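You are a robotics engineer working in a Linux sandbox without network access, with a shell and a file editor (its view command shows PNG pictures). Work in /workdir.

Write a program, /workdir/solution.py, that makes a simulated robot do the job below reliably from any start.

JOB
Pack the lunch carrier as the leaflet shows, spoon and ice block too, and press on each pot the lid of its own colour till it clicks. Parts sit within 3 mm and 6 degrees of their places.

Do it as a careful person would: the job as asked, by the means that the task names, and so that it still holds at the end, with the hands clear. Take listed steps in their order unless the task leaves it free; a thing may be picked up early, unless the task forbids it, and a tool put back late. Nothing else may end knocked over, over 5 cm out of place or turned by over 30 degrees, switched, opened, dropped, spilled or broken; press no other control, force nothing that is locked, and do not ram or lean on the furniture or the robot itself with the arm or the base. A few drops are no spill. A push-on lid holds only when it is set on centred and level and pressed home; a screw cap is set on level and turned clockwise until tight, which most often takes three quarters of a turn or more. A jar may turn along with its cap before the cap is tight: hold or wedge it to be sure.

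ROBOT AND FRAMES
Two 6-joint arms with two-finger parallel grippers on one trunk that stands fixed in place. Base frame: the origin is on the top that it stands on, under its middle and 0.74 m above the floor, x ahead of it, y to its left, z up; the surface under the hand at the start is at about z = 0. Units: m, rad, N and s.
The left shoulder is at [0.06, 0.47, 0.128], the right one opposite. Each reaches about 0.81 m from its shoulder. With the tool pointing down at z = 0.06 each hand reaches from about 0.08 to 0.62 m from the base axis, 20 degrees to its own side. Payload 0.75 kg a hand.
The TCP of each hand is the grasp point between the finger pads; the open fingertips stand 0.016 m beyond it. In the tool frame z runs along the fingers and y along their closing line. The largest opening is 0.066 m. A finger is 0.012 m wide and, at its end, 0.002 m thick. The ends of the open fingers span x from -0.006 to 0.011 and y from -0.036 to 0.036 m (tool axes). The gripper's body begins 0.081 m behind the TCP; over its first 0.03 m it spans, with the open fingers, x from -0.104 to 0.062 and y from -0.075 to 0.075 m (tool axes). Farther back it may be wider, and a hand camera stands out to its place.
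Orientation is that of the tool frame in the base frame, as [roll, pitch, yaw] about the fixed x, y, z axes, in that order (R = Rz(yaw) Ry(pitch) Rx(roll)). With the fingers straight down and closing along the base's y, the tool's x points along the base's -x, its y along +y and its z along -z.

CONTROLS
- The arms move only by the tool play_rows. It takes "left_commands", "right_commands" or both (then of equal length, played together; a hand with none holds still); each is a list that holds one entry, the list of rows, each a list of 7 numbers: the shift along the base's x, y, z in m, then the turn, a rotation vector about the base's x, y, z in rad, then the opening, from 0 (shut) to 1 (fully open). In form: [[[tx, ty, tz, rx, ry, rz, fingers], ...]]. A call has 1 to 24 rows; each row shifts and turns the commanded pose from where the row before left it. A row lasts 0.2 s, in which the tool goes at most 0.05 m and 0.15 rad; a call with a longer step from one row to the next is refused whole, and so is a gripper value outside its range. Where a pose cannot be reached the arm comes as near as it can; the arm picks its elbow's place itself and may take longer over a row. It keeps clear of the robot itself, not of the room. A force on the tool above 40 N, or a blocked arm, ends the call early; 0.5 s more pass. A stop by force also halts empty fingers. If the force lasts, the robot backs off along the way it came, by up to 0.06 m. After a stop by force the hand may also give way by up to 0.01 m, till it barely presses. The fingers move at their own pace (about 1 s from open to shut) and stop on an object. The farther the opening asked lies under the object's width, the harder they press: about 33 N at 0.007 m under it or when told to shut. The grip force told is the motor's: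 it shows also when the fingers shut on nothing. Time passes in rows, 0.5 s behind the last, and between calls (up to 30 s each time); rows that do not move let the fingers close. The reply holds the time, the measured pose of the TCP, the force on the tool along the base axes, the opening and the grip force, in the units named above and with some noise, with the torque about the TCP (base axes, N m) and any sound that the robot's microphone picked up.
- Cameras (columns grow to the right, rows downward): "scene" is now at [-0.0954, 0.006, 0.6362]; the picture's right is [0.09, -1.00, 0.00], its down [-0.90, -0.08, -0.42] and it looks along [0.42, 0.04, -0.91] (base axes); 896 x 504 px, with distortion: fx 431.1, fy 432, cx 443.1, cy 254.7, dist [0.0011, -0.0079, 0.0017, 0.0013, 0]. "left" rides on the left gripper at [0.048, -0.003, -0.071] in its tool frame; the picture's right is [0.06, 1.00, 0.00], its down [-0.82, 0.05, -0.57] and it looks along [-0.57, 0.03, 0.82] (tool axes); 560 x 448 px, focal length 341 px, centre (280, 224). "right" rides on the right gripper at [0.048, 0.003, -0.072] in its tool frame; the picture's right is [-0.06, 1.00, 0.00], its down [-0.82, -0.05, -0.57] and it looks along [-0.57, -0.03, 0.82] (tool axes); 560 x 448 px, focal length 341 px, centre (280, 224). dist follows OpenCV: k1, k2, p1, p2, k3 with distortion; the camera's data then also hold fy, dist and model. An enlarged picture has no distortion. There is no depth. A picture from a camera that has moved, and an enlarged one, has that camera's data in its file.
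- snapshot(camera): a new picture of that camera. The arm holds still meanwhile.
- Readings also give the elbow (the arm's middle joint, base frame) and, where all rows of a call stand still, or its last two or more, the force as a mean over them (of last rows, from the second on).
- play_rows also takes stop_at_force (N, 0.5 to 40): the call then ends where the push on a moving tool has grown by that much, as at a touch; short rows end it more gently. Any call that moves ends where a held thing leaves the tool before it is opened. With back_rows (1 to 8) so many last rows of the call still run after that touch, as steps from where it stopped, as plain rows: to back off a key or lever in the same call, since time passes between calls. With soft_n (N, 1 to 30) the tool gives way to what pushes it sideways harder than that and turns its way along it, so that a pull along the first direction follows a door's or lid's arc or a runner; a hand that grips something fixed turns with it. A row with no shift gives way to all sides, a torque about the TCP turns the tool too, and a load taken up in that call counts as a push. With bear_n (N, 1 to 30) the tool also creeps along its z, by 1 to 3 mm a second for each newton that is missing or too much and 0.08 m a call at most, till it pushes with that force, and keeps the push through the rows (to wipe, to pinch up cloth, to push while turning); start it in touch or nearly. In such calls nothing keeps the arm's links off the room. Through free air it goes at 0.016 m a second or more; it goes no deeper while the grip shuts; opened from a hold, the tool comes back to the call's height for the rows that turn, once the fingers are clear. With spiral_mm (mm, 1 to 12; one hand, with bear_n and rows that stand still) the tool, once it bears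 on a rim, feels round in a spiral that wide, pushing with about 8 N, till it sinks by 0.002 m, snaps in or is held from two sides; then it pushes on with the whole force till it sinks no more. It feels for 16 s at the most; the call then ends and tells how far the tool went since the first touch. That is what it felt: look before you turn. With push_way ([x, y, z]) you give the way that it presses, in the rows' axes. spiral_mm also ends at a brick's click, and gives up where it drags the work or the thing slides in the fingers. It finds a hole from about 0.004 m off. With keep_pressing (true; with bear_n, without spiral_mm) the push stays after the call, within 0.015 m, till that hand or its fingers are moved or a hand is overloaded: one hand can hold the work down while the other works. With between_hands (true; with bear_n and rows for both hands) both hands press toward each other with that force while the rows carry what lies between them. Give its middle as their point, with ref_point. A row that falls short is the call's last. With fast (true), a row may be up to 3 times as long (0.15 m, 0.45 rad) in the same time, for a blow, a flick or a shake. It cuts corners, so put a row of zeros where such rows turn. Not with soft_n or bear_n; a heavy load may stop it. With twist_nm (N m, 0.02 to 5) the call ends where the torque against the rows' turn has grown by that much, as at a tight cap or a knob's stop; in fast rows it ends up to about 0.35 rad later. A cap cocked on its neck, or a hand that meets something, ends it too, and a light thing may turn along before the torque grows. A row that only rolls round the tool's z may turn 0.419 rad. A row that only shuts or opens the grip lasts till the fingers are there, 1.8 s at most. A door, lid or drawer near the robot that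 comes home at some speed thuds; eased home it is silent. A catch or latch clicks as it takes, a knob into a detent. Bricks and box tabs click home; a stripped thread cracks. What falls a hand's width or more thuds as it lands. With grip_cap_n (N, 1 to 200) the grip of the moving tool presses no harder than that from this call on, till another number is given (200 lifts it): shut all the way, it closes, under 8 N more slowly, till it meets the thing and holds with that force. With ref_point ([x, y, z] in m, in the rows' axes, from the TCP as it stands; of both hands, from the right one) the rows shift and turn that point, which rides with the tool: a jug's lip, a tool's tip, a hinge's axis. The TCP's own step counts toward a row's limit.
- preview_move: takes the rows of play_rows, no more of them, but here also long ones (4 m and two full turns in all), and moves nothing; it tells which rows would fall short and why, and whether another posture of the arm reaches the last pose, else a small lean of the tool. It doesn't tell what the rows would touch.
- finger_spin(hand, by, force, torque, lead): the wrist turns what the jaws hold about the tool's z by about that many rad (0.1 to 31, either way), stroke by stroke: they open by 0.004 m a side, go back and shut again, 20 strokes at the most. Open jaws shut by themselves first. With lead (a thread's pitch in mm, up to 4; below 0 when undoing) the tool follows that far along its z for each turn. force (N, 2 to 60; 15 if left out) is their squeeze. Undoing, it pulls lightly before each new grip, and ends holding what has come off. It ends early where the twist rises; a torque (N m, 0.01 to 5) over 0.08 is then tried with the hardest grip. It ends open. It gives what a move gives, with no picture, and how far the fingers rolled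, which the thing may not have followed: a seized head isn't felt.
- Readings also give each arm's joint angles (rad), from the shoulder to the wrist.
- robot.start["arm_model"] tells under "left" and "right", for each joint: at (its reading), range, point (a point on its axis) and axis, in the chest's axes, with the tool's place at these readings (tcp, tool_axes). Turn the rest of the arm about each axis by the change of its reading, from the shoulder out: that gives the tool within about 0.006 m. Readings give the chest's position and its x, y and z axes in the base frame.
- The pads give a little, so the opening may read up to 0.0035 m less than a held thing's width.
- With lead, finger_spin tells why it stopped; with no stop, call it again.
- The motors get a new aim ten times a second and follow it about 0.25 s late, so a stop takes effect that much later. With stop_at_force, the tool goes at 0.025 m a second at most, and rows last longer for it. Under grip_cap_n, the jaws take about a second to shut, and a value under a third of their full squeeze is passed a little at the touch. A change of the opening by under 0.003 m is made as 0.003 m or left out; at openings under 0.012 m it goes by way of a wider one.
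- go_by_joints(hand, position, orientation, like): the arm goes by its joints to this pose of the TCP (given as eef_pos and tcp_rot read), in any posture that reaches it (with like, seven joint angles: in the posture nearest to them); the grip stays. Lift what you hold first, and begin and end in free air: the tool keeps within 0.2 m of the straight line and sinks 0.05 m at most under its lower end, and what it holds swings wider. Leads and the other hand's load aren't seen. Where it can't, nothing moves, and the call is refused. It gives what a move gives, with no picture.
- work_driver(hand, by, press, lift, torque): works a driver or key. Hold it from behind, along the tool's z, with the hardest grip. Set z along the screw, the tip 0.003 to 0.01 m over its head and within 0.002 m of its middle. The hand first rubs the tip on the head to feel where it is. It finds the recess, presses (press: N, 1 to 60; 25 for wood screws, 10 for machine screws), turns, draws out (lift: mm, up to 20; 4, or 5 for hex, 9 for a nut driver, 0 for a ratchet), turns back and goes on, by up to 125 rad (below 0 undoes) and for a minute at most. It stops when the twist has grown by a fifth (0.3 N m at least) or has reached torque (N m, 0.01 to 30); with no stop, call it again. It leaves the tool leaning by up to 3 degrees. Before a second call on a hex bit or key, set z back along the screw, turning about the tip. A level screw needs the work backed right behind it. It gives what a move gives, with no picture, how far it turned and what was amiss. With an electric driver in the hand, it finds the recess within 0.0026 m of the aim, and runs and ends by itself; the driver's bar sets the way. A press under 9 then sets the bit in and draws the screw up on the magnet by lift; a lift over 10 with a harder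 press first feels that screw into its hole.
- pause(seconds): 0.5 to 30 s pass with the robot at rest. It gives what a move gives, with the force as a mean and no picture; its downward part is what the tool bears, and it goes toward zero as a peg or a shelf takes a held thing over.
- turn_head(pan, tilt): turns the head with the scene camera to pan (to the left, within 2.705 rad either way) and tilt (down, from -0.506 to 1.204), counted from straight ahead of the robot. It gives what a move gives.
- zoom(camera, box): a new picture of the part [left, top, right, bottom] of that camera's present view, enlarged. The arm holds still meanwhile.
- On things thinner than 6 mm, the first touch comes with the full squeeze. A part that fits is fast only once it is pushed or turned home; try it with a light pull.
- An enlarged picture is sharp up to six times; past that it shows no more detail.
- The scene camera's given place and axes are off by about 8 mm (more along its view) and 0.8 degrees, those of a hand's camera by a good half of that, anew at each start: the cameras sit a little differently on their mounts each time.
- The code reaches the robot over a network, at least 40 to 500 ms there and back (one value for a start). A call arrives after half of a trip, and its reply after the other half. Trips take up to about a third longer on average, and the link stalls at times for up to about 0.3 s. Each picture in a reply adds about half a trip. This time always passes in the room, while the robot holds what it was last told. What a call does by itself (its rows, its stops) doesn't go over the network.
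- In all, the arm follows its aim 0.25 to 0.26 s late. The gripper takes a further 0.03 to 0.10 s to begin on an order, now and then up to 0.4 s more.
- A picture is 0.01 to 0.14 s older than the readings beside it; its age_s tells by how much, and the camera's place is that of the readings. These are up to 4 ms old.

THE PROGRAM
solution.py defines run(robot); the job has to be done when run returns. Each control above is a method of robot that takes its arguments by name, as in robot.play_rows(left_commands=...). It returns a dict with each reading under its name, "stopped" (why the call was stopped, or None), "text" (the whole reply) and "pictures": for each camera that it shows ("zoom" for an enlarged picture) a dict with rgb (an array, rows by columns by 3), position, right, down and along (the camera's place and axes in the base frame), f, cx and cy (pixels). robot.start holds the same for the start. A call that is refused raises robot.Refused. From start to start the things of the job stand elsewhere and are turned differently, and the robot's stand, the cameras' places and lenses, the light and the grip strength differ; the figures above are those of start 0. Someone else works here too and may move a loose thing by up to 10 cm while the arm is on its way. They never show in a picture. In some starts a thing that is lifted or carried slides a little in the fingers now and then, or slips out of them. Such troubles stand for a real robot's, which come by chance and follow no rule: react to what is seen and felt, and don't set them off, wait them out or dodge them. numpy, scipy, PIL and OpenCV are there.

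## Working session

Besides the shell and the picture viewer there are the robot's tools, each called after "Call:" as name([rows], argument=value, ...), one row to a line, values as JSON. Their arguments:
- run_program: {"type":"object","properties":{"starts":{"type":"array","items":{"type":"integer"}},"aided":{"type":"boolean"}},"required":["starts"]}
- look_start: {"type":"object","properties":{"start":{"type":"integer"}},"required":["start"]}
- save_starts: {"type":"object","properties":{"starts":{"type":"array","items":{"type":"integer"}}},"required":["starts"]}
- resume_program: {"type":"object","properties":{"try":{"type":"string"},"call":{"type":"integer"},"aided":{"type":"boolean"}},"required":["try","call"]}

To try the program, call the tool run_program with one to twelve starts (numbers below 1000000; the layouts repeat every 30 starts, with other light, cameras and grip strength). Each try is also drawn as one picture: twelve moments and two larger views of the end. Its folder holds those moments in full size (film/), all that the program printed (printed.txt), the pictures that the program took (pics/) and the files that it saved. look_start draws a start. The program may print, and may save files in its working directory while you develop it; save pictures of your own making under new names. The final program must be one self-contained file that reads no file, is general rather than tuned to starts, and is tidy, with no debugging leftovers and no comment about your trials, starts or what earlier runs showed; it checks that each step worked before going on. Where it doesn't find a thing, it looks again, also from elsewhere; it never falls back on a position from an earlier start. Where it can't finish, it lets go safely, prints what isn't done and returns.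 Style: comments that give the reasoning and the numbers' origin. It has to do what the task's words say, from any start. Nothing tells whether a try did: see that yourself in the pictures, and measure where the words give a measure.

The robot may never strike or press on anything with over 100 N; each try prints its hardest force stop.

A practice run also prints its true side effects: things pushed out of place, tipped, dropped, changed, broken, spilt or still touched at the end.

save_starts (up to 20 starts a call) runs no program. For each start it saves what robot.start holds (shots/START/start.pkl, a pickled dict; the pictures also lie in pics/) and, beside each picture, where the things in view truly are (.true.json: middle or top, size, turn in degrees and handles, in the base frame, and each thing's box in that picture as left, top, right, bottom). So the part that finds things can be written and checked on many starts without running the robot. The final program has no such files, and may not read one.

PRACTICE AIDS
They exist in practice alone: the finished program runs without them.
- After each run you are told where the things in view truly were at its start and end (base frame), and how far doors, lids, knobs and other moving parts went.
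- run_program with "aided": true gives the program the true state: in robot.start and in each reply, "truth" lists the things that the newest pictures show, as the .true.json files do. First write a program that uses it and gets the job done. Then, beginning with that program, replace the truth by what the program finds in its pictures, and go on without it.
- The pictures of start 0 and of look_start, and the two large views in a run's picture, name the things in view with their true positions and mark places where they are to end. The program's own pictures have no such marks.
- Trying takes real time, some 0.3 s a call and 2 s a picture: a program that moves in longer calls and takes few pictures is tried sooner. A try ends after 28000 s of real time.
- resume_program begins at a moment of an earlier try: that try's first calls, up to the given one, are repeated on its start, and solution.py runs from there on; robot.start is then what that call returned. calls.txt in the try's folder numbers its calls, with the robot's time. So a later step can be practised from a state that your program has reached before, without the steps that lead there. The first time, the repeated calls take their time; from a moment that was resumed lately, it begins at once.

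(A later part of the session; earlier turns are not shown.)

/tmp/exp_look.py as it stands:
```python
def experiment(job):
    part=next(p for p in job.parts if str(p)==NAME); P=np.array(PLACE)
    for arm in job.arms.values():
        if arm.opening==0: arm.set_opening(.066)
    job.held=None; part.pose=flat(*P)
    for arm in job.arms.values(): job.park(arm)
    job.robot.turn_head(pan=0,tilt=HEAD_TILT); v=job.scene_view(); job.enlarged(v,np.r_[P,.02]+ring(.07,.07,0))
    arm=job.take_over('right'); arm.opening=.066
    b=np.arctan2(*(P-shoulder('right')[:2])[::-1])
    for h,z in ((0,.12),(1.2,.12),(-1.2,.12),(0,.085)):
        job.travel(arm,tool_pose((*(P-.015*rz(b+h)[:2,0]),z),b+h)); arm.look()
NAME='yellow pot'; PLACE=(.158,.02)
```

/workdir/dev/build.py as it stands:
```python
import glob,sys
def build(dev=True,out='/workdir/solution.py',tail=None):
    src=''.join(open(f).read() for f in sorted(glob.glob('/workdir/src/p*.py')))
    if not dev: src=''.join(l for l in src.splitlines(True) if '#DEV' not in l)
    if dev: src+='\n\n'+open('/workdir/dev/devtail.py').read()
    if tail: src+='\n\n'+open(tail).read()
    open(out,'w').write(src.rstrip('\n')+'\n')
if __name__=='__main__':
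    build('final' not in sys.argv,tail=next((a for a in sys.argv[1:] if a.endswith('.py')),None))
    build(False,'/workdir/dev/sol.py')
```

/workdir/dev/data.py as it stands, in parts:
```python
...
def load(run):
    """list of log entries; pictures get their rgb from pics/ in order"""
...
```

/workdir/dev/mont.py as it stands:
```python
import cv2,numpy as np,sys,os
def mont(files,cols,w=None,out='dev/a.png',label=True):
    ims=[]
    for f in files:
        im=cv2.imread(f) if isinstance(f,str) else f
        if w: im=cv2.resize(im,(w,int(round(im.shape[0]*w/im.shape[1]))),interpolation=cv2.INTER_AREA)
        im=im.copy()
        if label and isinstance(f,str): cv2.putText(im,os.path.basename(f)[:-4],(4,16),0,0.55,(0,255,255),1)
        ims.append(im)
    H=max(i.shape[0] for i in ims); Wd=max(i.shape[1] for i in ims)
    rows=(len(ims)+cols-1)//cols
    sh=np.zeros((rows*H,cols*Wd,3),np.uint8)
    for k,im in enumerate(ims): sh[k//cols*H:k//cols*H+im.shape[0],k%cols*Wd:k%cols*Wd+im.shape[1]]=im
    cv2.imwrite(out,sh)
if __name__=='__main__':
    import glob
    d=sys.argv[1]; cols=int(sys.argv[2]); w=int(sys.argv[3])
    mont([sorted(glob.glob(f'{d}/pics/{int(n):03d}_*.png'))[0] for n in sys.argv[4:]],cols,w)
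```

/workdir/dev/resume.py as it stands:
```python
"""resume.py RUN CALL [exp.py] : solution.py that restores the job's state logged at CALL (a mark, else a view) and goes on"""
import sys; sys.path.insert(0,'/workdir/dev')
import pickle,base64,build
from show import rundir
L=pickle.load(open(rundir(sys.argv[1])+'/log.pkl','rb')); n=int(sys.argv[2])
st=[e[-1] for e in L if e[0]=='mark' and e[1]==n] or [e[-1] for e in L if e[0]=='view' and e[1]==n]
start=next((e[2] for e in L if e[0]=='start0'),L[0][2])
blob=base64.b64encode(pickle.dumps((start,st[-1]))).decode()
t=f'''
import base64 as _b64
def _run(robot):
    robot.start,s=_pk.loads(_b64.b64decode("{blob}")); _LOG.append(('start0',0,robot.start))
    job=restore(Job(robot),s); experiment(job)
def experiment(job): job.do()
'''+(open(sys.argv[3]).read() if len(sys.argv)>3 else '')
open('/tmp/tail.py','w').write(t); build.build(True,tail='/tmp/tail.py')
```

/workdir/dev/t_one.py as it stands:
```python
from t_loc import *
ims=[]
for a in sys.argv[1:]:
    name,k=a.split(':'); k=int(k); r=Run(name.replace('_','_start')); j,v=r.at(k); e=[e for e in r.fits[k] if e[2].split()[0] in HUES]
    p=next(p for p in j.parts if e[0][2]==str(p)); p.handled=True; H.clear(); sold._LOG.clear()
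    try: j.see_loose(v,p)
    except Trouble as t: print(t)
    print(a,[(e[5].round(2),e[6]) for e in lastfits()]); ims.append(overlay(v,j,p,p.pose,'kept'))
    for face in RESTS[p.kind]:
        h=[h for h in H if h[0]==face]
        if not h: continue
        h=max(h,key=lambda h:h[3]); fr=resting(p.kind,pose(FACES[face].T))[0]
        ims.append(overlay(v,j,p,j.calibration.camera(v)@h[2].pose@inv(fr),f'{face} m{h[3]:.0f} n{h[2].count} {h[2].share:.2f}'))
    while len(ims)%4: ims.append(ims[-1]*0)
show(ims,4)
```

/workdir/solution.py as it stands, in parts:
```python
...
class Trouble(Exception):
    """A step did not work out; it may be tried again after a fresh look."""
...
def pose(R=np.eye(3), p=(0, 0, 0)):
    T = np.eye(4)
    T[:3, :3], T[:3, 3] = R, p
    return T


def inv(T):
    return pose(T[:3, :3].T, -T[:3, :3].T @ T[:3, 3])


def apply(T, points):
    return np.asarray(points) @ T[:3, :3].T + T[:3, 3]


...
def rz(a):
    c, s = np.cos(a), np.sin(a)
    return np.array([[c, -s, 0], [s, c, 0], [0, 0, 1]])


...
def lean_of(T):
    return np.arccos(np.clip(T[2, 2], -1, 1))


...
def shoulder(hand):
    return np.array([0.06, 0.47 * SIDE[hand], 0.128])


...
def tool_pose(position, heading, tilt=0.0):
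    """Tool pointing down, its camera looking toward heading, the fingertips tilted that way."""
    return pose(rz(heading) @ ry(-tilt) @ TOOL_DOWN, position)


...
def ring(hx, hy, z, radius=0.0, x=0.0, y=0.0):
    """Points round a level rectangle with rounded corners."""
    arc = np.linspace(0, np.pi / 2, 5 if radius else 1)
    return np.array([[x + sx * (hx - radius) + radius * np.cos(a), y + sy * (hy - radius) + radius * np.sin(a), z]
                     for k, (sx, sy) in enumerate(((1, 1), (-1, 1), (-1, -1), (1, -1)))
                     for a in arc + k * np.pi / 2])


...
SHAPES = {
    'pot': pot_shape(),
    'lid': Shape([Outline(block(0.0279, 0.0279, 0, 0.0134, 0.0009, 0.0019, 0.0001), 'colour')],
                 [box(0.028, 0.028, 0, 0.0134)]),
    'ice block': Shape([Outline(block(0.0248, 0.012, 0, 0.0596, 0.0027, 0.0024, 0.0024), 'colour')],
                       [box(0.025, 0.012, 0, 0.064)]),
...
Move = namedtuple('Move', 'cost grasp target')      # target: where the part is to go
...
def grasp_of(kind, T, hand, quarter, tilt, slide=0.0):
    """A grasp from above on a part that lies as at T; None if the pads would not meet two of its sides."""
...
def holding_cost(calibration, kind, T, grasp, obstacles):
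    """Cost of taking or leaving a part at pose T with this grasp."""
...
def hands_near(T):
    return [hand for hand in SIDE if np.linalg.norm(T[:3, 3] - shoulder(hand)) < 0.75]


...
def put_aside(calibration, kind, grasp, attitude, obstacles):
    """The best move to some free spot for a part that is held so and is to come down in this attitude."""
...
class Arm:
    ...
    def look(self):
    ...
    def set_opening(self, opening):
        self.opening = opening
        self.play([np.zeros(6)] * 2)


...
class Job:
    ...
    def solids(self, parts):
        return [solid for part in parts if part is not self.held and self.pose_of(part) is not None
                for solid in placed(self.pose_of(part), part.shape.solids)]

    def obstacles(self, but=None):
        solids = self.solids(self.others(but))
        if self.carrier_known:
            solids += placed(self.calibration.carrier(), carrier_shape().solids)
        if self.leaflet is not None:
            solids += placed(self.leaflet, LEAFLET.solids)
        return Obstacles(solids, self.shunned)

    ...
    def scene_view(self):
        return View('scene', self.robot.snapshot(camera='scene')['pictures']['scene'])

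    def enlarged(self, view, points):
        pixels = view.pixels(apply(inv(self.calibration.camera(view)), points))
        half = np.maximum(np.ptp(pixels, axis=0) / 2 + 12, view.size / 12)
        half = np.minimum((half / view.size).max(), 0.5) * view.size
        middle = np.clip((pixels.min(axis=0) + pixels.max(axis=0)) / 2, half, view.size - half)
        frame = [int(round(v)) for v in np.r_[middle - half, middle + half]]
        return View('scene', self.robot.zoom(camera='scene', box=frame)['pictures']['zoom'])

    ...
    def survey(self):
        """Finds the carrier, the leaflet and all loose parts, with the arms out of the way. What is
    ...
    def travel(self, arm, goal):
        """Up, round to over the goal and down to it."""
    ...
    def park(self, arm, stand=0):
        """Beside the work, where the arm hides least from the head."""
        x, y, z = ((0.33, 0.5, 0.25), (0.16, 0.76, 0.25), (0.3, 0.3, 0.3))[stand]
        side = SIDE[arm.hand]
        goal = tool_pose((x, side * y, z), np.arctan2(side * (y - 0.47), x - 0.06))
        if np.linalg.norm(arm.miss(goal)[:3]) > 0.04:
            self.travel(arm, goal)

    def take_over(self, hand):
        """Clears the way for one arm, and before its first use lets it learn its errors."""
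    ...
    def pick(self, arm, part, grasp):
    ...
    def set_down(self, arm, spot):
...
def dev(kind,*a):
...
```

Call:
resume_program(try="021_start126", call=101, aided=true)

```text
start 126: the program ran to its end; ended at 207 s after 0 calls; force stops 0; side effects: none; picture: runs/022_start126/film.png
truly, at the start (base frame, m): lunch carrier middle [0.349, 0.028, 0.014], turned 78.0 degrees; carrot pot middle [0.222, 0.243, 0.022], turned -51.0 degrees; pea pot middle [0.056, 0.116, 0.022], turned 31.0 degrees; plum pot middle [0.384, 0.3, 0.022], turned -81.0 degrees; mango pot middle [0.134, -0.009, 0.022], turned -50.0 degrees; beetroot pot middle [0.536, 0.293, 0.022], turned -15.0 degrees; ice block middle [0.197, 0.409, 0.032], turned 85.0 degrees; feeding spoon middle [0.441, -0.327, 0.006], turned 118.0 degrees; orange pot lid middle [0.308, -0.181, 0.007], turned 54.0 degrees; green pot lid middle [0.126, -0.201, 0.007], turned 5.0 degrees; purple pot lid middle [0.322, -0.289, 0.007], turned -88.0 degrees; yellow pot lid middle [0.249, -0.376, 0.007], turned -153.0 degrees; red pot lid middle [0.149, -0.1, 0.007], turned -136.0 degrees; leaflet middle [0.609, 0.007, 0.133], turned -89.0 degrees
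truly, at the end (base frame, m): lunch carrier middle [0.349, 0.028, 0.014], turned 78.0 degrees; carrot pot middle [0.273, -0.038, 0.032], turned -12.0 degrees; pea pot middle [0.29, 0.039, 0.032], turned -102.0 degrees; plum pot middle [0.305, 0.119, 0.032], turned -102.0 degrees; mango pot middle [0.159, 0.024, 0.022], turned 161.0 degrees; beetroot pot middle [0.536, 0.293, 0.022], turned -15.0 degrees; ice block middle [0.197, 0.409, 0.032], turned 85.0 degrees; feeding spoon middle [0.441, -0.327, 0.006], turned 118.0 degrees; orange pot lid middle [0.308, -0.181, 0.007], turned 54.0 degrees; green pot lid middle [0.126, -0.201, 0.007], turned 5.0 degrees; purple pot lid middle [0.322, -0.289, 0.007], turned -88.0 degrees; yellow pot lid middle [0.249, -0.376, 0.007], turned -153.0 degrees; red pot lid middle [0.149, -0.1, 0.007], turned -136.0 degrees; leaflet middle [0.609, 0.007, 0.133], turned -89.0 degrees
~~^^^^^^^^^^^^^^^
  File "solution.py", line 1807, in run
    Job(robot).do()
    ~~~^^^^^^^
  File "solution.py", line 1839, in _ji
    def _ji(self,*a): _Job(self,*a); _JOB[0]=self
                      ~~~~^^^^^^^^^
  File "solution.py", line 1189, in __init__
    self.arms = {hand: Arm(robot, hand, self.calibration) for hand in SIDE}
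                       ~~~^^^^^^^^^^^^^^^^^^^^^^^^^^^^^^^
  File "solution.py", line 1052, in __init__
    self.picture_offset = robot.start['pictures'][hand]['position'] - camera[:3, 3]
                          ~~~~~~~~~~~~~~~~~~~~~~~^^^^^^
KeyError: 'left'

real 0 cpu 0 pics 0
```

```bash
cd /workdir; python dev/resume.py 021_start126 101 /tmp/exp_look.py && echo ok
```

```text
ok
```

Call:
resume_program(try="021_start126", call=101, aided=true)

```text
start 126: the program ran to its end; ended at 240 s after 15 calls; force stops 0; side effects: none; picture: runs/023_start126/film.png
truly, at the start (base frame, m): lunch carrier middle [0.349, 0.028, 0.014], turned 78.0 degrees; carrot pot middle [0.222, 0.243, 0.022], turned -51.0 degrees; pea pot middle [0.056, 0.116, 0.022], turned 31.0 degrees; plum pot middle [0.384, 0.3, 0.022], turned -81.0 degrees; mango pot middle [0.134, -0.009, 0.022], turned -50.0 degrees; beetroot pot middle [0.536, 0.293, 0.022], turned -15.0 degrees; ice block middle [0.197, 0.409, 0.032], turned 85.0 degrees; feeding spoon middle [0.441, -0.327, 0.006], turned 118.0 degrees; orange pot lid middle [0.308, -0.181, 0.007], turned 54.0 degrees; green pot lid middle [0.126, -0.201, 0.007], turned 5.0 degrees; purple pot lid middle [0.322, -0.289, 0.007], turned -88.0 degrees; yellow pot lid middle [0.249, -0.376, 0.007], turned -153.0 degrees; red pot lid middle [0.149, -0.1, 0.007], turned -136.0 degrees; leaflet middle [0.609, 0.007, 0.133], turned -89.0 degrees
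truly, at the end (base frame, m): lunch carrier middle [0.349, 0.028, 0.014], turned 78.0 degrees; carrot pot middle [0.273, -0.038, 0.032], turned -12.0 degrees; pea pot middle [0.29, 0.039, 0.032], turned -102.0 degrees; plum pot middle [0.305, 0.119, 0.032], turned -102.0 degrees; mango pot middle [0.159, 0.024, 0.022], turned 161.0 degrees; beetroot pot middle [0.536, 0.293, 0.022], turned -15.0 degrees; ice block middle [0.197, 0.409, 0.032], turned 85.0 degrees; feeding spoon middle [0.441, -0.327, 0.006], turned 118.0 degrees; orange pot lid middle [0.308, -0.181, 0.007], turned 54.0 degrees; green pot lid middle [0.126, -0.201, 0.007], turned 5.0 degrees; yellow pot lid middle [0.249, -0.376, 0.007], turned -153.0 degrees; red pot lid middle [0.149, -0.1, 0.007], turned -136.0 degrees; leaflet middle [0.609, 0.007, 0.133], turned -89.0 degrees
real 26 cpu 0 pics 6
```

```bash
cd /workdir; python dev/show.py 023 3 520 1-6; sed -i "s/^NAME=.*/NAME='green lid'; PLACE=(.205,-.04)/" /tmp/exp_look.py; python dev/resume.py 021_start126 642 /tmp/exp_look.py && echo ok; python - <<'EOF'
import pickle
L=pickle.load(open('/workdir/runs/023_start126/log.pkl','rb'))
for e in L:
    if e[0]=='call' and e[4].get('truth'):
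        T=e[4]['truth']; T=T['things'] if isinstance(T,dict) else T
        print([t for t in T if 'mango' in t['name']]); break
EOF
```

```text
ok
[{'name': 'mango pot', 'centre': [0.159, 0.024, 0.022], 'size': [0.05, 0.05, 0.044], 'yaw': 161.0, 'tilt': 180, 'foot_top_z': [0.0, 0.044]}]
```

View /workdir/dev/a.png

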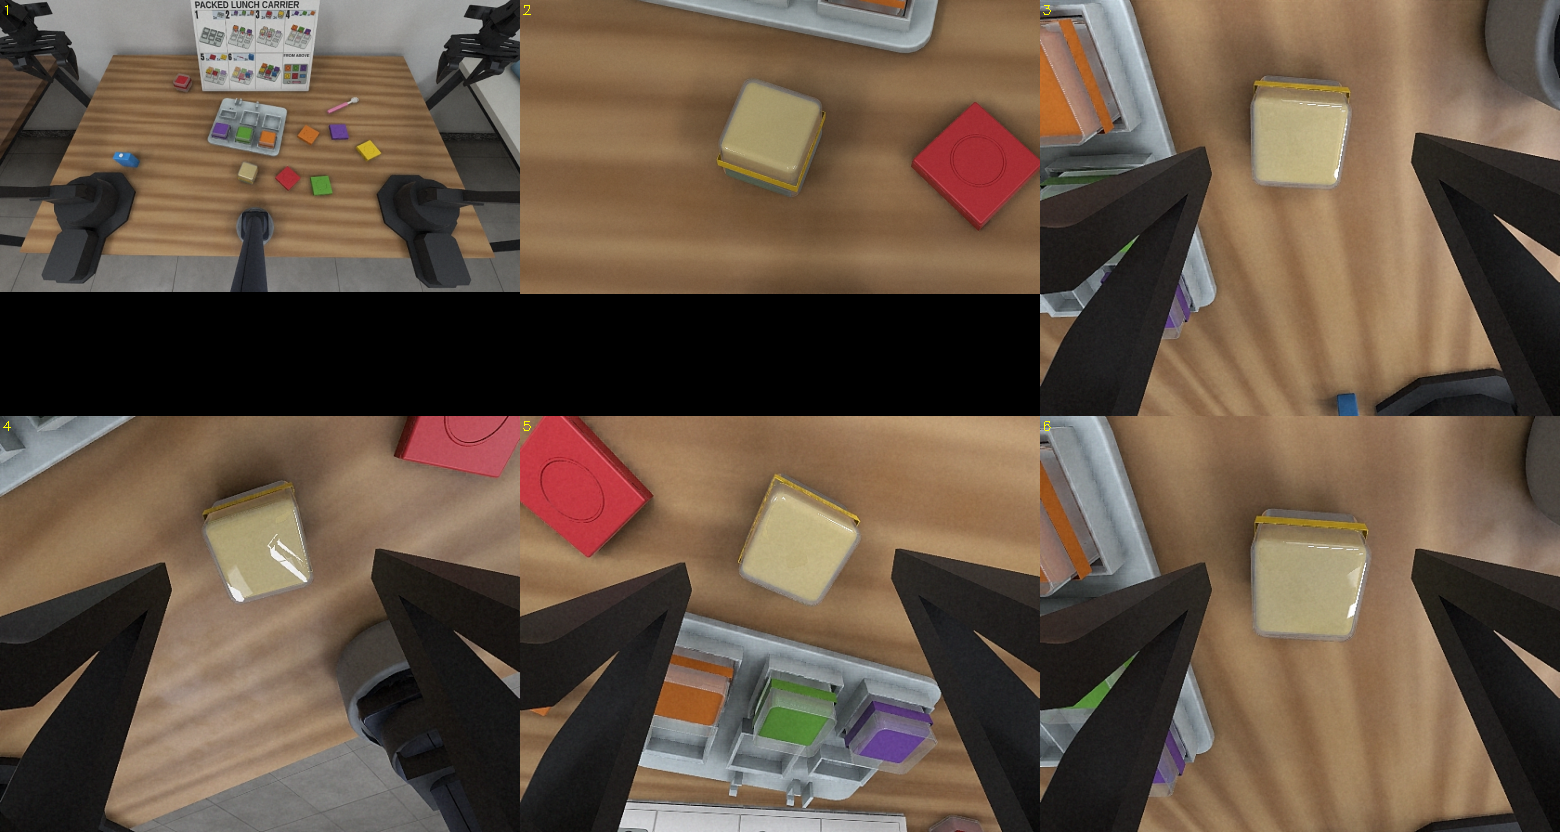

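Call:
resume_program(try="021_start126", call=642, aided=true)

```text
start 126: the program ran to its end; ended at 1455 s after 15 calls; force stops 4, the hardest at 61 N; side effects: none; picture: runs/024_start126/film.png
truly, at the start (base frame, m): lunch carrier middle [0.349, 0.028, 0.014], turned 78.0 degrees; carrot pot middle [0.222, 0.243, 0.022], turned -51.0 degrees; pea pot middle [0.056, 0.116, 0.022], turned 31.0 degrees; plum pot middle [0.384, 0.3, 0.022], turned -81.0 degrees; mango pot middle [0.134, -0.009, 0.022], turned -50.0 degrees; beetroot pot middle [0.536, 0.293, 0.022], turned -15.0 degrees; ice block middle [0.197, 0.409, 0.032], turned 85.0 degrees; feeding spoon middle [0.441, -0.327, 0.006], turned 118.0 degrees; orange pot lid middle [0.308, -0.181, 0.007], turned 54.0 degrees; green pot lid middle [0.126, -0.201, 0.007], turned 5.0 degrees; purple pot lid middle [0.322, -0.289, 0.007], turned -88.0 degrees; yellow pot lid middle [0.249, -0.376, 0.007], turned -153.0 degrees; red pot lid middle [0.149, -0.1, 0.007], turned -136.0 degrees; leaflet middle [0.609, 0.007, 0.133], turned -89.0 degrees
truly, at the end (base frame, m): lunch carrier middle [0.347, 0.021, 0.014], turned 76.0 degrees; carrot pot middle [0.269, -0.043, 0.032], turned -14.0 degrees; pea pot middle [0.289, 0.035, 0.032], turned -104.0 degrees; plum pot middle [0.306, 0.113, 0.032], turned -104.0 degrees; beetroot pot middle [0.303, -0.154, 0.025], turned 76.0 degrees; ice block middle [0.197, 0.409, 0.032], turned 85.0 degrees; orange pot lid middle [0.294, -0.224, 0.007], turned 90.0 degrees; green pot lid middle [0.126, -0.201, 0.007], turned 5.0 degrees; purple pot lid middle [0.305, -0.286, 0.007], turned -95.0 degrees; yellow pot lid middle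 [0.254, -0.374, 0.007], turned -153.0 degrees; red pot lid middle [0.149, -0.1, 0.007], turned -136.0 degrees; leaflet middle [0.609, 0.007, 0.133], turned -89.0 degrees
real 19 cpu 0 pics 6
```

```bash
cd /workdir; ls runs/*/pics -d | wc -l; for d in runs/01[5-7]*; do echo $d $(ls $d/pics 2>/dev/null | wc -l); done; ls shots | wc -l; ls shots/1/ shots/1/pics 2>/dev/null | head; cat > dev/exp_flip.py <<'EOF'
def tip(job,part,turn=np.pi/2):
    ob=job.obstacles(part); moves=[]
    for hand,q,way,t in product(hands_near(part.pose),range(4),(-1,1),(.6,.75,.9)):
        g=grasp_of(part.kind,part.pose,hand,q,way*t)
        if g:
            new=tool_pose((0,0,0),0,way*(t-turn))@inv(g.tool)
            if lean_of(new)>lean_of(part.pose)+1: moves.append(Move(holding_cost(job.calibration,part.kind,part.pose,g,ob)+2*abs(t-turn/2),g,new))
    m=min(moves,key=lambda m:m.cost); a=put_aside(job.calibration,part.kind,m.grasp,m.target,ob)
    dev('say','TIP',str(part),m.grasp.hand,round(m.cost,1),round(a.cost,1),a.target[:3,3].round(3))
    if m.cost>10 or a.cost>10: raise Trouble('no room')
    arm=job.take_over(m.grasp.hand); job.pick(arm,part,m.grasp)
    try: job.set_down(arm,a.target)
    except Trouble as e:
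        if job.held: raise
        dev('say','T',e)
    if lean_of(a.target)>2.5:
        part.pose=a.target; c=apply(a.target,SHAPES[part.kind].solids[0].pose[:3,3])[:2]; b=np.arctan2(*(c-shoulder(arm.hand)[:2])[::-1]); arm.opening=.066
        for h,z in ((0,.115),(.9,.075)):
            job.travel(arm,tool_pose((*(c-.012*rz(b+h)[:2,0]),z),b+h)); v=arm.look(); dev('say','GAL',v.pic,str(part))
def _run(robot):
    job=Job(robot); job.survey(); P=job.parts
    for k in (0,1,2,3,4,5,7,8):
        try: tip(job,P[k]); tip(job,P[k])
        except (Trouble,ValueError) as e:
            dev('say','TROUBLE',e)
            for arm in job.arms.values(): arm.set_opening(.066)
            job.held=None
    for arm in job.arms.values(): job.park(arm)
    v=job.scene_view(); dev('say','SCENE',v.pic)
    for p in P[:10]:
        if p.handled: z=job.enlarged(v,p.pose[:3,3]+ring(.07,.07,0)); dev('say','GAL',z.pic,str(p))
    dev('mark','end')
EOF
python dev/build.py dev/exp_flip.py && python -m py_compile solution.py && echo ok
```

```text
5
runs/015_start13 0
runs/016_start11 0
runs/016_start14 0
runs/016_start8 0
runs/017_start8 0
40
shots/1/:
pics
start.pkl

shots/1/pics:
000_left.json
000_left.png
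000_left.true.json
000_right.json
000_right.png
ok
```

Call:
run_program(starts=[8,11,19,22], aided=true)

```text
start 8: the program ran to its end; ended at 701 s after 330 calls; force stops 0; side effects: none; picture: runs/025_start8/film.png
truly, at the start (base frame, m): lunch carrier middle [0.327, 0.023, 0.014], turned -89.0 degrees; carrot pot middle [0.275, 0.34, 0.022], turned 61.0 degrees; pea pot middle [0.045, 0.288, 0.022], turned 3.0 degrees; plum pot middle [0.151, -0.073, 0.022], turned 86.0 degrees; mango pot middle [0.352, 0.242, 0.022], turned 121.0 degrees; beetroot pot middle [0.449, 0.255, 0.022], turned -2.0 degrees; ice block middle [0.598, 0.32, 0.032], turned 51.0 degrees; feeding spoon middle [0.5, -0.425, 0.006], turned 86.0 degrees; orange pot lid middle [0.372, -0.282, 0.007], turned -107.0 degrees; green pot lid middle [0.234, -0.236, 0.007], turned 79.0 degrees; purple pot lid middle [0.346, -0.386, 0.007], turned -125.0 degrees; yellow pot lid middle [0.211, -0.399, 0.007], turned 44.0 degrees; red pot lid middle [0.346, -0.159, 0.007], turned 8.0 degrees; leaflet middle [0.586, -0.061, 0.133], turned -82.0 degrees
truly, at the end (base frame, m): 
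real 544 cpu 30 pics 83

start 11: the program ran to its end; ended at 539 s after 264 calls; force stops 0; side effects: none; picture: runs/025_start11/film.png
truly, at the start (base frame, m): lunch carrier middle [0.351, -0.004, 0.014], turned -93.0 degrees; carrot pot middle [0.388, 0.202, 0.022], turned 159.0 degrees; pea pot middle [0.146, 0.335, 0.022], turned -50.0 degrees; plum pot middle [0.252, 0.271, 0.022], turned 83.0 degrees; mango pot middle [0.261, 0.416, 0.022], turned 105.0 degrees; beetroot pot middle [0.523, 0.352, 0.022], turned 87.0 degrees; ice block middle [0.213, 0.198, 0.032], turned -66.0 degrees; feeding spoon middle [0.369, -0.432, 0.006], turned 98.0 degrees; orange pot lid middle [0.289, -0.196, 0.007], turned -73.0 degrees; green pot lid middle [0.191, -0.061, 0.007], turned 18.0 degrees; purple pot lid middle [0.317, -0.302, 0.007], turned 9.0 degrees; yellow pot lid middle [0.181, -0.26, 0.007], turned -77.0 degrees; red pot lid middle [0.418, -0.271, 0.007], turned -152.0 degrees; leaflet middle [0.597, -0.001, 0.133], turned -93.0 degrees
truly, at the end (base frame, m): 
real 426 cpu 27 pics 68

start 19: the program ran to its end; ended at 380 s after 184 calls; force stops 0; side effects: none; picture: runs/025_start19/film.png
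truly, at the start (base frame, m): lunch carrier middle [0.232, 0.074, 0.014], turned -11.0 degrees; carrot pot middle [-0.024, 0.243, 0.022], turned -105.0 degrees; pea pot middle [0.278, 0.477, 0.022], turned -2.0 degrees; plum pot middle [0.039, 0.327, 0.022], turned 4.0 degrees; mango pot middle [0.358, 0.393, 0.022], turned 13.0 degrees; beetroot pot middle [0.256, 0.265, 0.022], turned 128.0 degrees; ice block middle [0.122, 0.283, 0.032], turned 71.0 degrees; feeding spoon middle [0.399, -0.239, 0.006], turned -151.0 degrees; orange pot lid middle [0.115, -0.132, 0.007], turned 79.0 degrees; green pot lid middle [0.369, -0.356, 0.007], turned 90.0 degrees; purple pot lid middle [0.235, -0.124, 0.007], turned 168.0 degrees; yellow pot lid middle [0.261, -0.319, 0.007], turned 76.0 degrees; red pot lid middle [0.174, -0.235, 0.007], turned 30.0 degrees; leaflet middle [0.546, 0.04, 0.133], turned -90.0 degrees
truly, at the end (base frame, m): lunch carrier middle [0.232, 0.074, 0.014], turned -11.0 degrees; carrot pot middle [0.509, 0.363, 0.025], turned 31.0 degrees; pea pot middle [0.513, 0.542, 0.025], turned -119.0 degrees; plum pot middle [0.392, 0.538, 0.025], turned 31.0 degrees; mango pot middle [0.39, 0.328, 0.025], turned 1.0 degrees; beetroot pot middle [0.196, 0.242, 0.022], turned 131.0 degrees; ice block middle [0.122, 0.283, 0.032], turned 71.0 degrees; feeding spoon middle [0.399, -0.239, 0.006], turned -151.0 degrees; orange pot lid middle [0.115, -0.132, 0.007], turned 79.0 degrees; green pot lid middle [0.369, -0.356, 0.007], turned 90.0 degrees; purple pot lid middle [0.382, -0.484, 0.028], turned 119.0 degrees; yellow pot lid middle [0.0, -0.151, 0.028], turned -180.0 degrees; red pot lid middle [0.174, -0.235, 0.007], turned 30.0 degrees
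real 276 cpu 23 pics 45

start 22: the program ran to its end; ended at 499 s after 239 calls; force stops 0; side effects: none; picture: runs/025_start22/film.png
truly, at the start (base frame, m): lunch carrier middle [0.306, 0.0, 0.014], turned -90.0 degrees; carrot pot middle [0.17, 0.174, 0.022], turned -77.0 degrees; pea pot middle [0.259, 0.218, 0.022], turned -88.0 degrees; plum pot middle [0.456, -0.046, 0.022], turned -87.0 degrees; mango pot middle [0.047, 0.169, 0.022], turned -84.0 degrees; beetroot pot middle [0.363, 0.386, 0.022], turned 82.0 degrees; ice block middle [0.087, 0.252, 0.032], turned 150.0 degrees; feeding spoon middle [0.352, -0.364, 0.006], turned -43.0 degrees; orange pot lid middle [0.143, 0.014, 0.007], turned -108.0 degrees; green pot lid middle [0.271, -0.25, 0.007], turned -18.0 degrees; purple pot lid middle [0.097, -0.108, 0.007], turned 152.0 degrees; yellow pot lid middle [0.171, -0.333, 0.007], turned 175.0 degrees; red pot lid middle [0.152, -0.232, 0.007], turned 7.0 degrees; leaflet middle [0.604, -0.017, 0.133], turned -89.0 degrees
truly, at the end (base frame, m): lunch carrier middle [0.306, 0.0, 0.014], turned -90.0 degrees; carrot pot middle [0.391, -0.519, 0.022], turned -62.0 degrees; pea pot middle [0.493, 0.392, 0.025], turned -150.0 degrees; plum pot middle [0.442, 0.266, 0.022], turned 30.0 degrees; mango pot middle [0.526, 0.539, 0.025], turned 60.0 degrees; beetroot pot middle [0.314, 0.207, 0.025], turned -90.0 degrees; ice block middle [0.087, 0.252, 0.032], turned 150.0 degrees; feeding spoon middle [0.352, -0.364, 0.006], turned -43.0 degrees; orange pot lid middle [0.143, 0.014, 0.007], turned -108.0 degrees; green pot lid middle [0.271, -0.25, 0.007], turned -18.0 degrees; purple pot lid middle [0.097,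 -0.108, 0.007], turned 152.0 degrees; yellow pot lid middle [0.518, -0.339, 0.007], turned -31.0 degrees; red pot lid middle [0.152, -0.232, 0.007], turned 7.0 degrees
real 383 cpu 24 pics 58
```

```bash
cd /workdir; for s in 8 11 19 22; do echo == $s; grep -E 'TIP|TROUBLE|\] T |GAL|SCENE|Error' runs/025_start$s/dev.txt | cut -c1-70 | sed 's/\[[-0-9. ]*\]$//' | tr '\n' ';' | sed 's/TROUBLE/TR/g; s/\[[0-9]*\] //g'; echo; done
```

```text
== 8
TIP orange pot left 0.1 0.1 ;TIP orange pot left 0.2 1.0 ;TR the fingers did not shut on the orange pot;TIP green pot left 0.1 0.1 ;TIP green pot left inf 30.2 ;TR no room;TIP purple pot right 0.3 0.7 ;TIP purple pot right 0.4 1.0 ;GAL 27 purple pot;GAL 28 purple pot;TIP yellow pot left 0.2 0.7 ;TIP yellow pot left 0.2 1.0 ;GAL 39 yellow pot;GAL 40 yellow pot;TIP red pot left 0.4 0.7 ;TIP red pot left 0.2 1.0 ;GAL 49 red pot;GAL 50 red pot;TIP orange lid right 0.3 0.4 ;TIP orange lid right 0.1 0.4 ;GAL 59 orange lid;GAL 60 orange lid;TIP purple lid right 0.2 0.4 ;TR min() iterable argument is empty;TIP yellow lid right 0.3 0.4 ;TIP yellow lid right 0.1 0.4 ;GAL 73 yellow lid;GAL 74 yellow lid;SCENE 75;GAL 76 orange pot;GAL 77 green pot;GAL 78 purple pot;GAL 79 yellow pot;GAL 80 red pot;GAL 81 orange lid;GAL 82 purple lid;GAL 83 yellow lid;
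== 11
TIP orange pot left 0.1 0.1 ;TIP orange pot left 0.5 30.2 ;TR no room;TIP green pot left 15.7 0.0 ;TR no room;TIP purple pot left 0.3 0.7 ;TIP purple pot left 0.2 1.0 ;T the purple pot is not where it was;GAL 18 purple pot;GAL 19 purple pot;TIP yellow pot left 0.1 0.1 ;TIP yellow pot left 1.5 0.4 ;GAL 28 yellow pot;GAL 29 yellow pot;TIP red pot left 0.2 0.7 ;TIP red pot left 0.3 1.0 ;GAL 38 red pot;GAL 39 red pot;TIP orange lid right 0.2 0.4 ;TIP orange lid right 0.1 0.4 ;GAL 51 orange lid;GAL 52 orange lid;TIP purple lid right 0.2 0.4 ;TR min() iterable argument is empty;TIP yellow lid right 0.2 0.4 ;TIP yellow lid right 1.1 53.0 ;TR no room;SCENE 61;GAL 62 orange pot;GAL 63 purple pot;GAL 64 yellow pot;GAL 65 red pot;GAL 66 orange lid;GAL 67 purple lid;GAL 68 yellow lid;
== 19
TIP orange pot left 0.1 0.1 ;TIP orange pot left inf 0.4 ;TR no room;TIP green pot left 0.1 0.1 ;TIP green pot left inf 0.4 ;TR no room;TIP purple pot left 1.2 0.3 ;TIP purple pot left 0.2 1.0 ;TR the purple pot is not where it was;TIP yellow pot left 0.1 0.1 ;TIP yellow pot left 0.2 1.0 ;TR the fingers did not shut on the yellow pot;TIP red pot left 0.3 0.7 ;TR the red pot has moved;TIP orange lid right 0.5 21.7 ;TR no room;TIP purple lid right 0.2 0.4 ;TIP purple lid right 0.2 21.1 ;TR no room;TIP yellow lid right 0.4 0.4 ;TIP yellow lid right 0.2 21.2 ;TR no room;SCENE 39;GAL 40 orange pot;GAL 41 green pot;GAL 42 purple pot;GAL 43 yellow pot;GAL 44 purple lid;GAL 45 yellow lid;
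== 22
TIP orange pot right 0.2 0.7 ;TIP orange pot right 0.2 1.0 ;GAL 14 orange pot;GAL 15 orange pot;TIP green pot left 0.1 0.1 ;TIP green pot left 3.3 30.2 ;TR no room;TIP purple pot left 0.3 0.7 ;TIP purple pot left 0.2 0.1 ;T the purple pot is not where it was;GAL 31 purple pot;GAL 32 purple pot;TIP yellow pot left 0.1 0.1 ;TIP yellow pot left inf 30.2 ;TR no room;TIP red pot left 0.1 0.1 ;TIP red pot left 0.5 30.2 ;TR no room;TIP orange lid left 0.8 21.7 ;TR no room;TIP purple lid right 0.2 0.4 ;TR the purple lid is not where it was;TIP yellow lid right 0.3 0.4 ;TIP yellow lid right 0.1 0.4 ;GAL 50 yellow lid;GAL 51 yellow lid;SCENE 52;GAL 53 orange pot;GAL 54 green pot;GAL 55 purple pot;GAL 56 yellow pot;GAL 57 red pot;GAL 58 yellow lid;
```

```bash
cd /workdir; python dev/show2.py 5 330 025_8:27,39,49,59,73,78,79,80,81,83 025_22:14,15,53,31,55 025_11:18,38,51,65,66
```

```text
(no output)
```

View /workdir/dev/a.png

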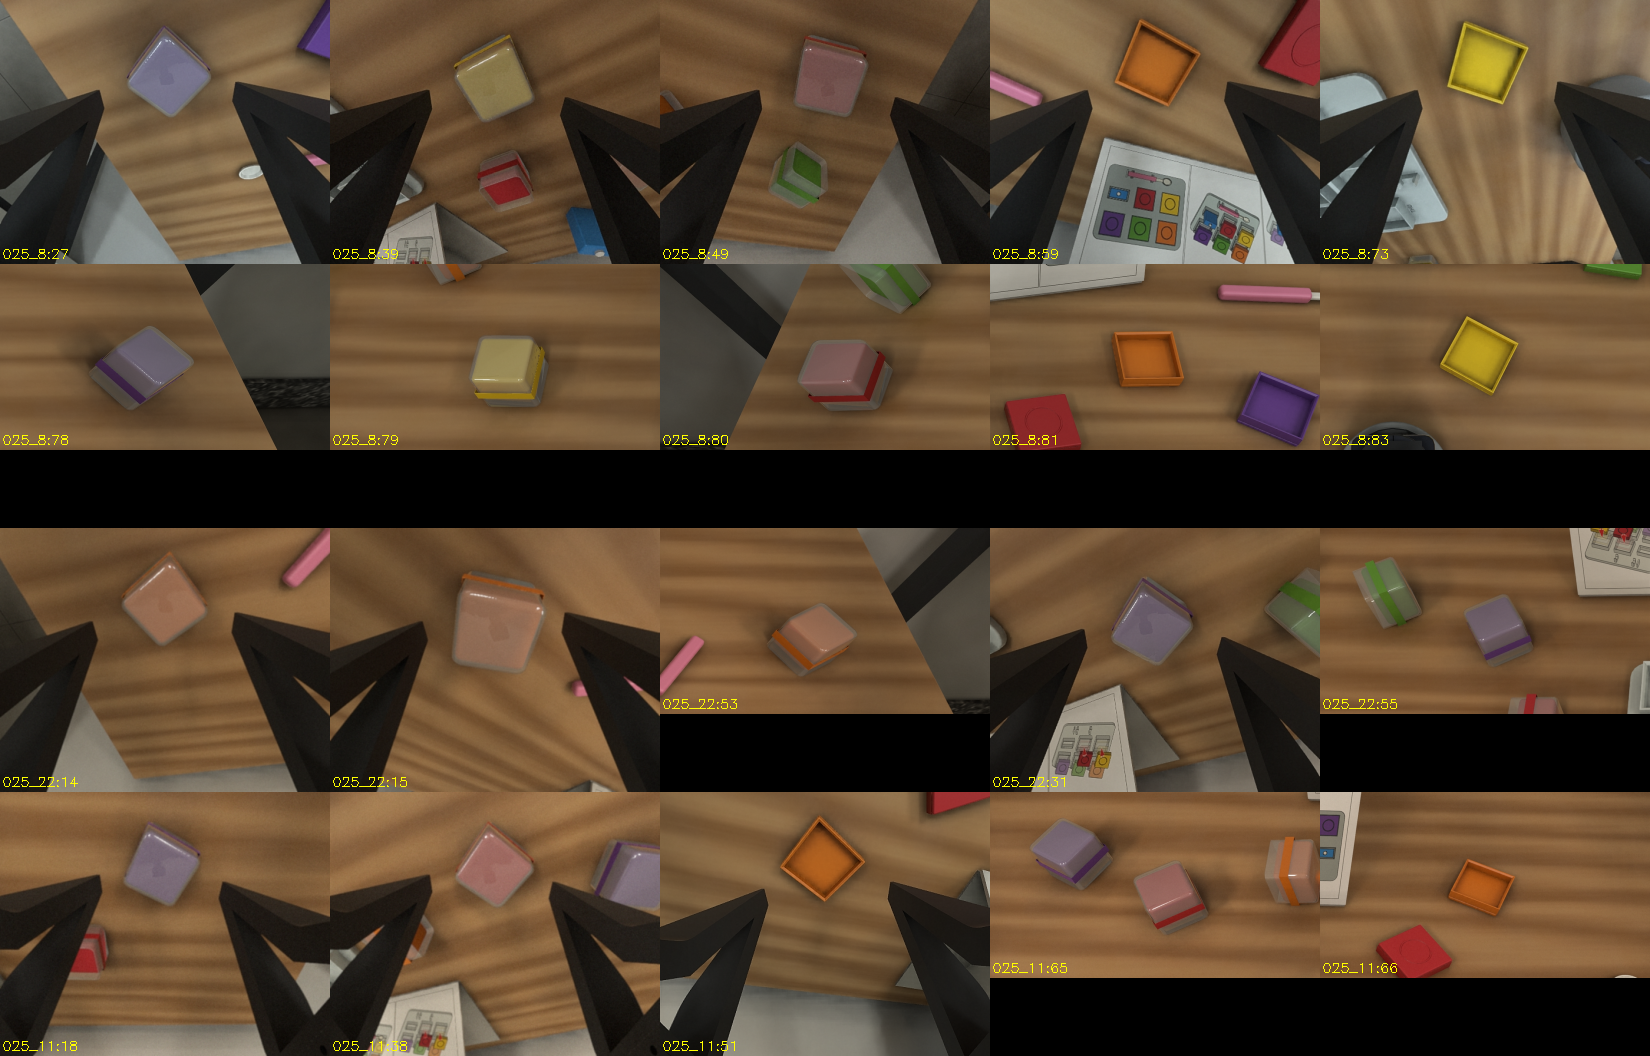

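```bash
cd /workdir; for s in 8 19 22 11; do echo == $s; grep -B7 -E 'did not shut|TROUBLE the .* not where|has moved' runs/025_start$s/dev.txt | grep -v ' mv ' | cut -c1-150; done; python - <<'EOF'
import pickle,re
for s in (8,19):
    L=pickle.load(open(f'/workdir/runs/025_start{s}/log.pkl','rb'))
    for l in open(f'/workdir/runs/025_start{s}/dev.txt'):
        if 'did not shut' in l:
            n=int(re.match(r'\[(\d+)',l).group(1)); print(s,n,[e[4]['left_width'] for e in L if e[0]=='call' and n-1<=e[1]<=n])
EOF
```

```text
== 8
[30] search orange pot [(167, 90, array([0.453, 0.433, 0.025]))]
[34]   fit orange pot pic11 0.97 n156 d [-0.   1.  -0.3] [-1  6  0]
[34] search orange pot [(63, 92, array([0.491, 0.369, 0.027])), (130, 92, array([0.434, 0.437, 0.037])), (91, 4, array([0.411, 0.462, 0.055])), (228, 
[36] TROUBLE the fingers did not shut on the orange pot
== 19
[78]   fit purple pot pic18 0.56 n87 d [1.4 4.1 0.9] [ 2  0 -7]
[78] search purple pot []
[81]   fit purple pot pic19 0.54 n115 d [0.5 0.4 0.4] [ 3 -1 18]
[81] search purple pot []
[81] TROUBLE the purple pot is not where it was
--
[104]   fit yellow pot pic24 0.94 n114 d [-0.5 -1.9  0.7] [ 1  0 -7]
[104] search yellow pot [(167, 90, array([0.386, 0.384, 0.025]))]
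[107]   fit yellow pot pic25 0.95 n153 d [-1.   0.5  0.5] [ 1 -2 -1]
[107] search yellow pot [(224, 90, array([0.391, 0.382, 0.025]))]
[109] TROUBLE the fingers did not shut on the yellow pot
--
[115]   fit red pot pic26 0.94 n138 d [-4.2 -1.4  0.4] [-1  2 50]
[116]   TRUE beetroot pot [196 242  22 131   0]
[118]   fit red pot pic27 0.28 n29 d [ 4.2  1.8 -1. ] [ 0 -7 24]
[118] search red pot [(123, 0, array([0.197, 0.245, 0.   ])), (63, 1, array([0.27 , 0.312, 0.049])), (153, 0, array([ 0.196,  0.245, -0.   ]))]
[118]   fit red pot pic27 0.99 n134 d [-0.   0.1 -0.3] [ 0  2 -1]
[118] TROUBLE the red pot has moved
== 22
[177] TIP purple lid right 0.2 0.4 [ 0.354 -0.237  0.028]
[184]   fit purple lid pic41 0.54 n75 d [ 3.9 -8.2 -1.4] [ -4   1 -33]
[184] search purple lid []
[184] TROUBLE the purple lid is not where it was
== 11
8 36 [0.064, 0.0]
19 109 [0.0641, 0.0]
```

```bash
cd /workdir; awk -F'[][]' '$2>=27 && $2<=38' runs/025_start8/dev.txt | cut -c1-230; python dev/show2.py 4 400 025_8:9,10,11,76 025_19:18,19,24,25 025_22:41
```

```text
[27]   fit orange pot pic9 0.98 n161 d [-0.5  1.   0.6] [-3  7  6]
[27] search orange pot [(183, 90, array([0.452, 0.434, 0.025]))]
[27]   fit orange pot pic9 0.93 n126 d [-0.5 -0.4 -0.1] [ -7  -1 -21]
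[27] TIP orange pot left 0.2 1.0 [0.42  0.45  0.044]
[28]   mv l n2 dq [-1 -4  4  0 -4 -2] miss [-0.6 -0.3  0.2] [2 0 3] F [ 0.9 -0.2 -2.1] 
[29]   mv l n2 dq [-1 -3  3  6 -3 -8] miss [-1.2  0.2 -0.6] [3 6 4] F [ 1.6 -0.3 -4.1] 
[30]   fit orange pot pic10 0.95 n109 d [ 0.2 -0.6 -0.3] [ 0  8 -1]
[30] search orange pot [(167, 90, array([0.453, 0.433, 0.025]))]
[31]   mv l n11 dq [-1  6 -7  2 -2  1] miss [ 2.   0.7 -0.8] [ 3 -2 -2] F [-1.8 -0.5  1.5] 
[32]   mv l n1 dq [ 2  0  7 -6  0 13] miss [-1.4 -0.2 -1.1] [-2 -3 -4] F [-4.7 -1.3  1.2] 
[33]   mv l n2 dq [  3   0  -7   3   8 -12] miss [1.1 0.8 2.1] [-6  4  5] F [1.8 0.5 1.3] 
[34]   fit orange pot pic11 0.97 n156 d [-0.   1.  -0.3] [-1  6  0]
[34] search orange pot [(63, 92, array([0.491, 0.369, 0.027])), (130, 92, array([0.434, 0.437, 0.037])), (91, 4, array([0.411, 0.462, 0.055])), (228, 90, array([0.454, 0.434, 0.025]))]
[35]   mv l n9 dq [-6  2  3 -9 -6  6] miss [ 0.1 -2.2 -1.1] [-2 -3  0] F [-4.8 -0.4  1.6] 
[36] TROUBLE the fingers did not shut on the orange pot
[38] TIP green pot left 0.1 0.1 [0.529 0.529 0.025]
```

View /workdir/dev/a.png

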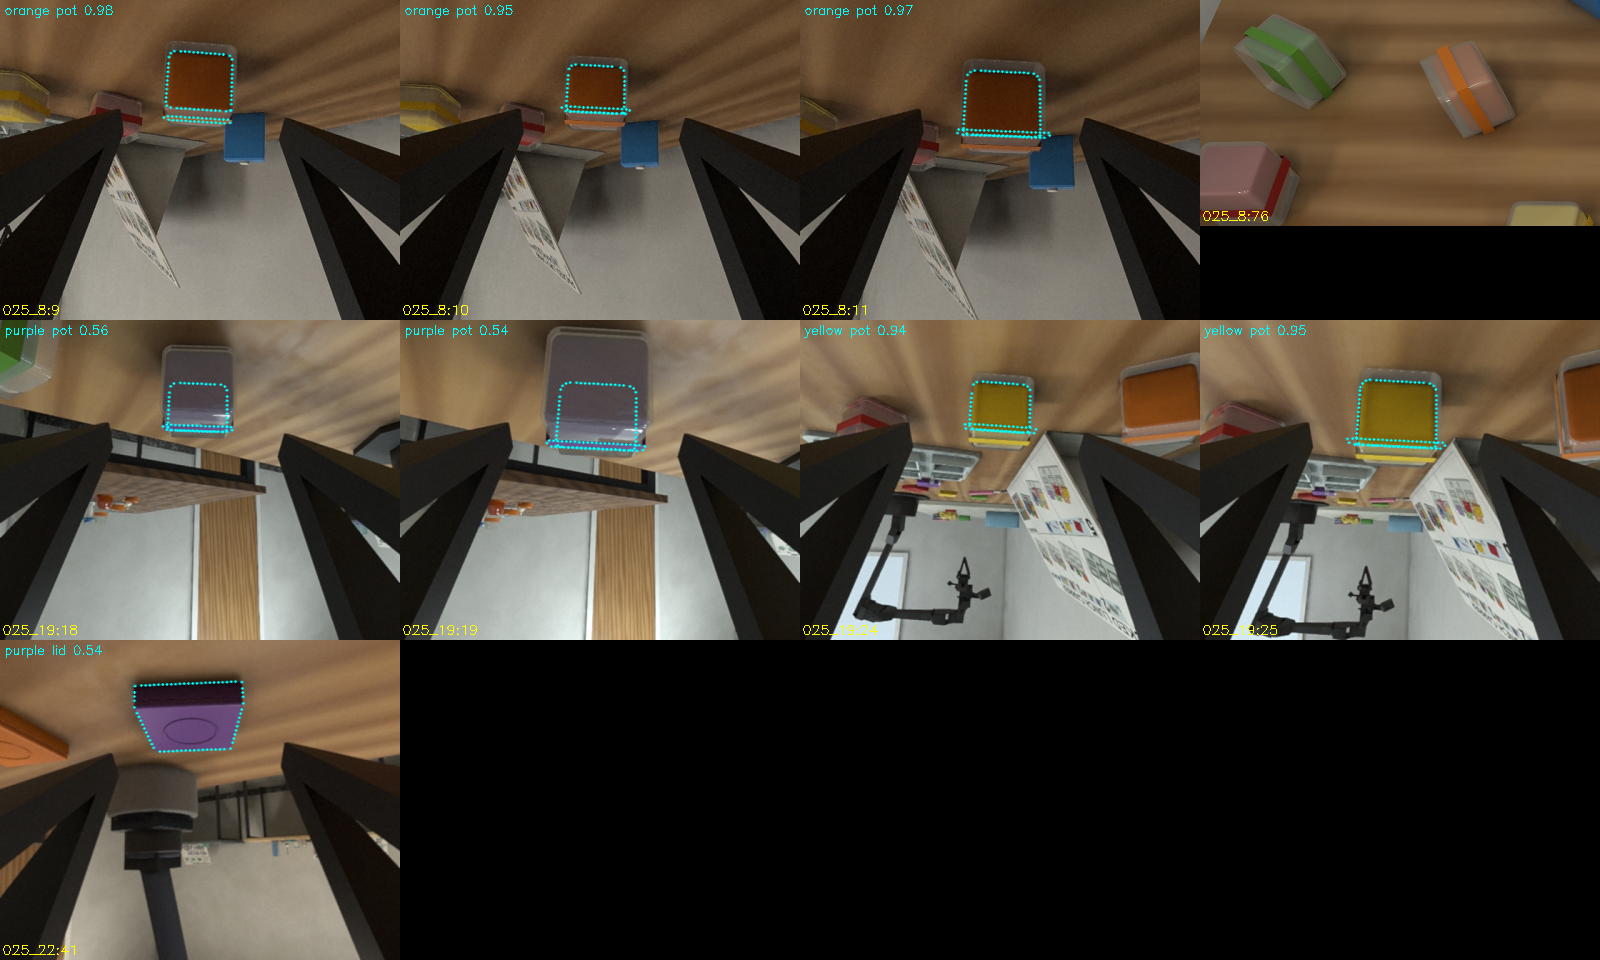

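```bash
cd /workdir; grep -E 'TRUE carrot|TIP orange pot' runs/025_start8/dev.txt; cat dev/t_loc.py; cd dev; python t_one.py 025_8:9 025_19:24 025_19:18 025_22:41
```

```text
[5] TIP orange pot left 0.1 0.1 [0.491 0.371 0.025]
[19]   TRUE carrot pot [274 340  22  61   0]
[20]   TRUE carrot pot [276 339 110  61   0]
[21]   TRUE carrot pot [479 397 114 140  88]
[23]   TRUE carrot pot [477 394  49 128  89]
[24]   TRUE carrot pot [478 393  25 121  89]
[25]   TRUE carrot pot [478 393  25 121  90]
[27] TIP orange pot left 0.2 1.0 [0.42  0.45  0.044]
from off import *
import time
NAME={'orange':'carrot pot','green':'pea pot','purple':'plum pot','yellow':'mango pot','red':'beetroot pot'}
def tname(p): return {'pot':NAME.get(p.colour),'lid':p.colour+' pot lid','spoon':'feeding spoon','ice block':'ice block'}[p.kind]
H=[];TELL=[]
_d=sold.dev
def d2(kind,*a):
    if kind=='hyp': H.append(a)
    elif kind=='tell': TELL.append(a[0])
    else: _d(kind,*a)
sold.dev=d2
LOST=spread([0.003,0.003,0.0008],[0.006,0.006,0.1])
def overlay(v,j,p,T,text):
    M=inv(j.calibration.camera(v))@T; sold._LOG.clear()
    f=Fit(M,0,1,0,0); _d('fit',str(p),v,[Member(p.shape,p.colour)],f,[],M); im=draw(v,336,text)
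    px=(v.pixels(apply(M,[[0,0,.02],[0,0,.07]]))*336/v.size[0]).astype(int); cv2.arrowedLine(im,tuple(px[0]),tuple(px[1]),(0,0,255),1); return im
if __name__=='__main__':
  ims=[]
  for name in ('016_start8','016_start14','016_start11'):
    R=Run(name); ks=[k for k in sorted(R.views)][-8:]; ks=[k for k in ks if R.views[k][4]['f']>600]
    for k in ks:
        j,v=R.at(k); cam=j.calibration.camera(v); c=v.on_plane(cam,v.size/2,.02)
        p=min((p for p in j.parts if p.pose is not None),key=lambda p:np.linalg.norm(p.pose[:2,3]-c[:2]))
        tr=R.calls[max(R.calls)][4]['truth']; t=[t for t in tr if t['name']==tname(p)]
        bl=blobs(v,p.colour)
        if not bl: print(name,k,p,'no blob'); continue
        b=min(bl,key=lambda b:np.linalg.norm(middle_of(b)-v.size/2)); H.clear(); TELL.clear(); t0=time.time()
        m,T=locate(v,cam,p.kind,p.colour,RESTS[p.kind],middle_of(b),0,LOST,[])
        per={}
        for f,y,fo,me in H:
            if me>per.get(f,(0,))[0]: per[f]=(round(me),fo.count,float(round(fo.share,2)))
        print(name,k,p,t and t[0]['tilt'],None if T is None else round(np.degrees(lean_of(T))),per,round(time.time()-t0,1),np.round(sorted(set(np.round(TELL,2))),2))
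        if T is not None: ims.append(overlay(v,j,p,T,''))
  show(ims,4)
025_8:9 [(np.float64(0.98), 161), (np.float64(0.93), 126)]
025_19:24 [(np.float64(0.94), 114)]
025_19:18 [(np.float64(0.56), 87)]
the purple lid is not where it was
025_22:41 [(np.float64(0.54), 75)]
```

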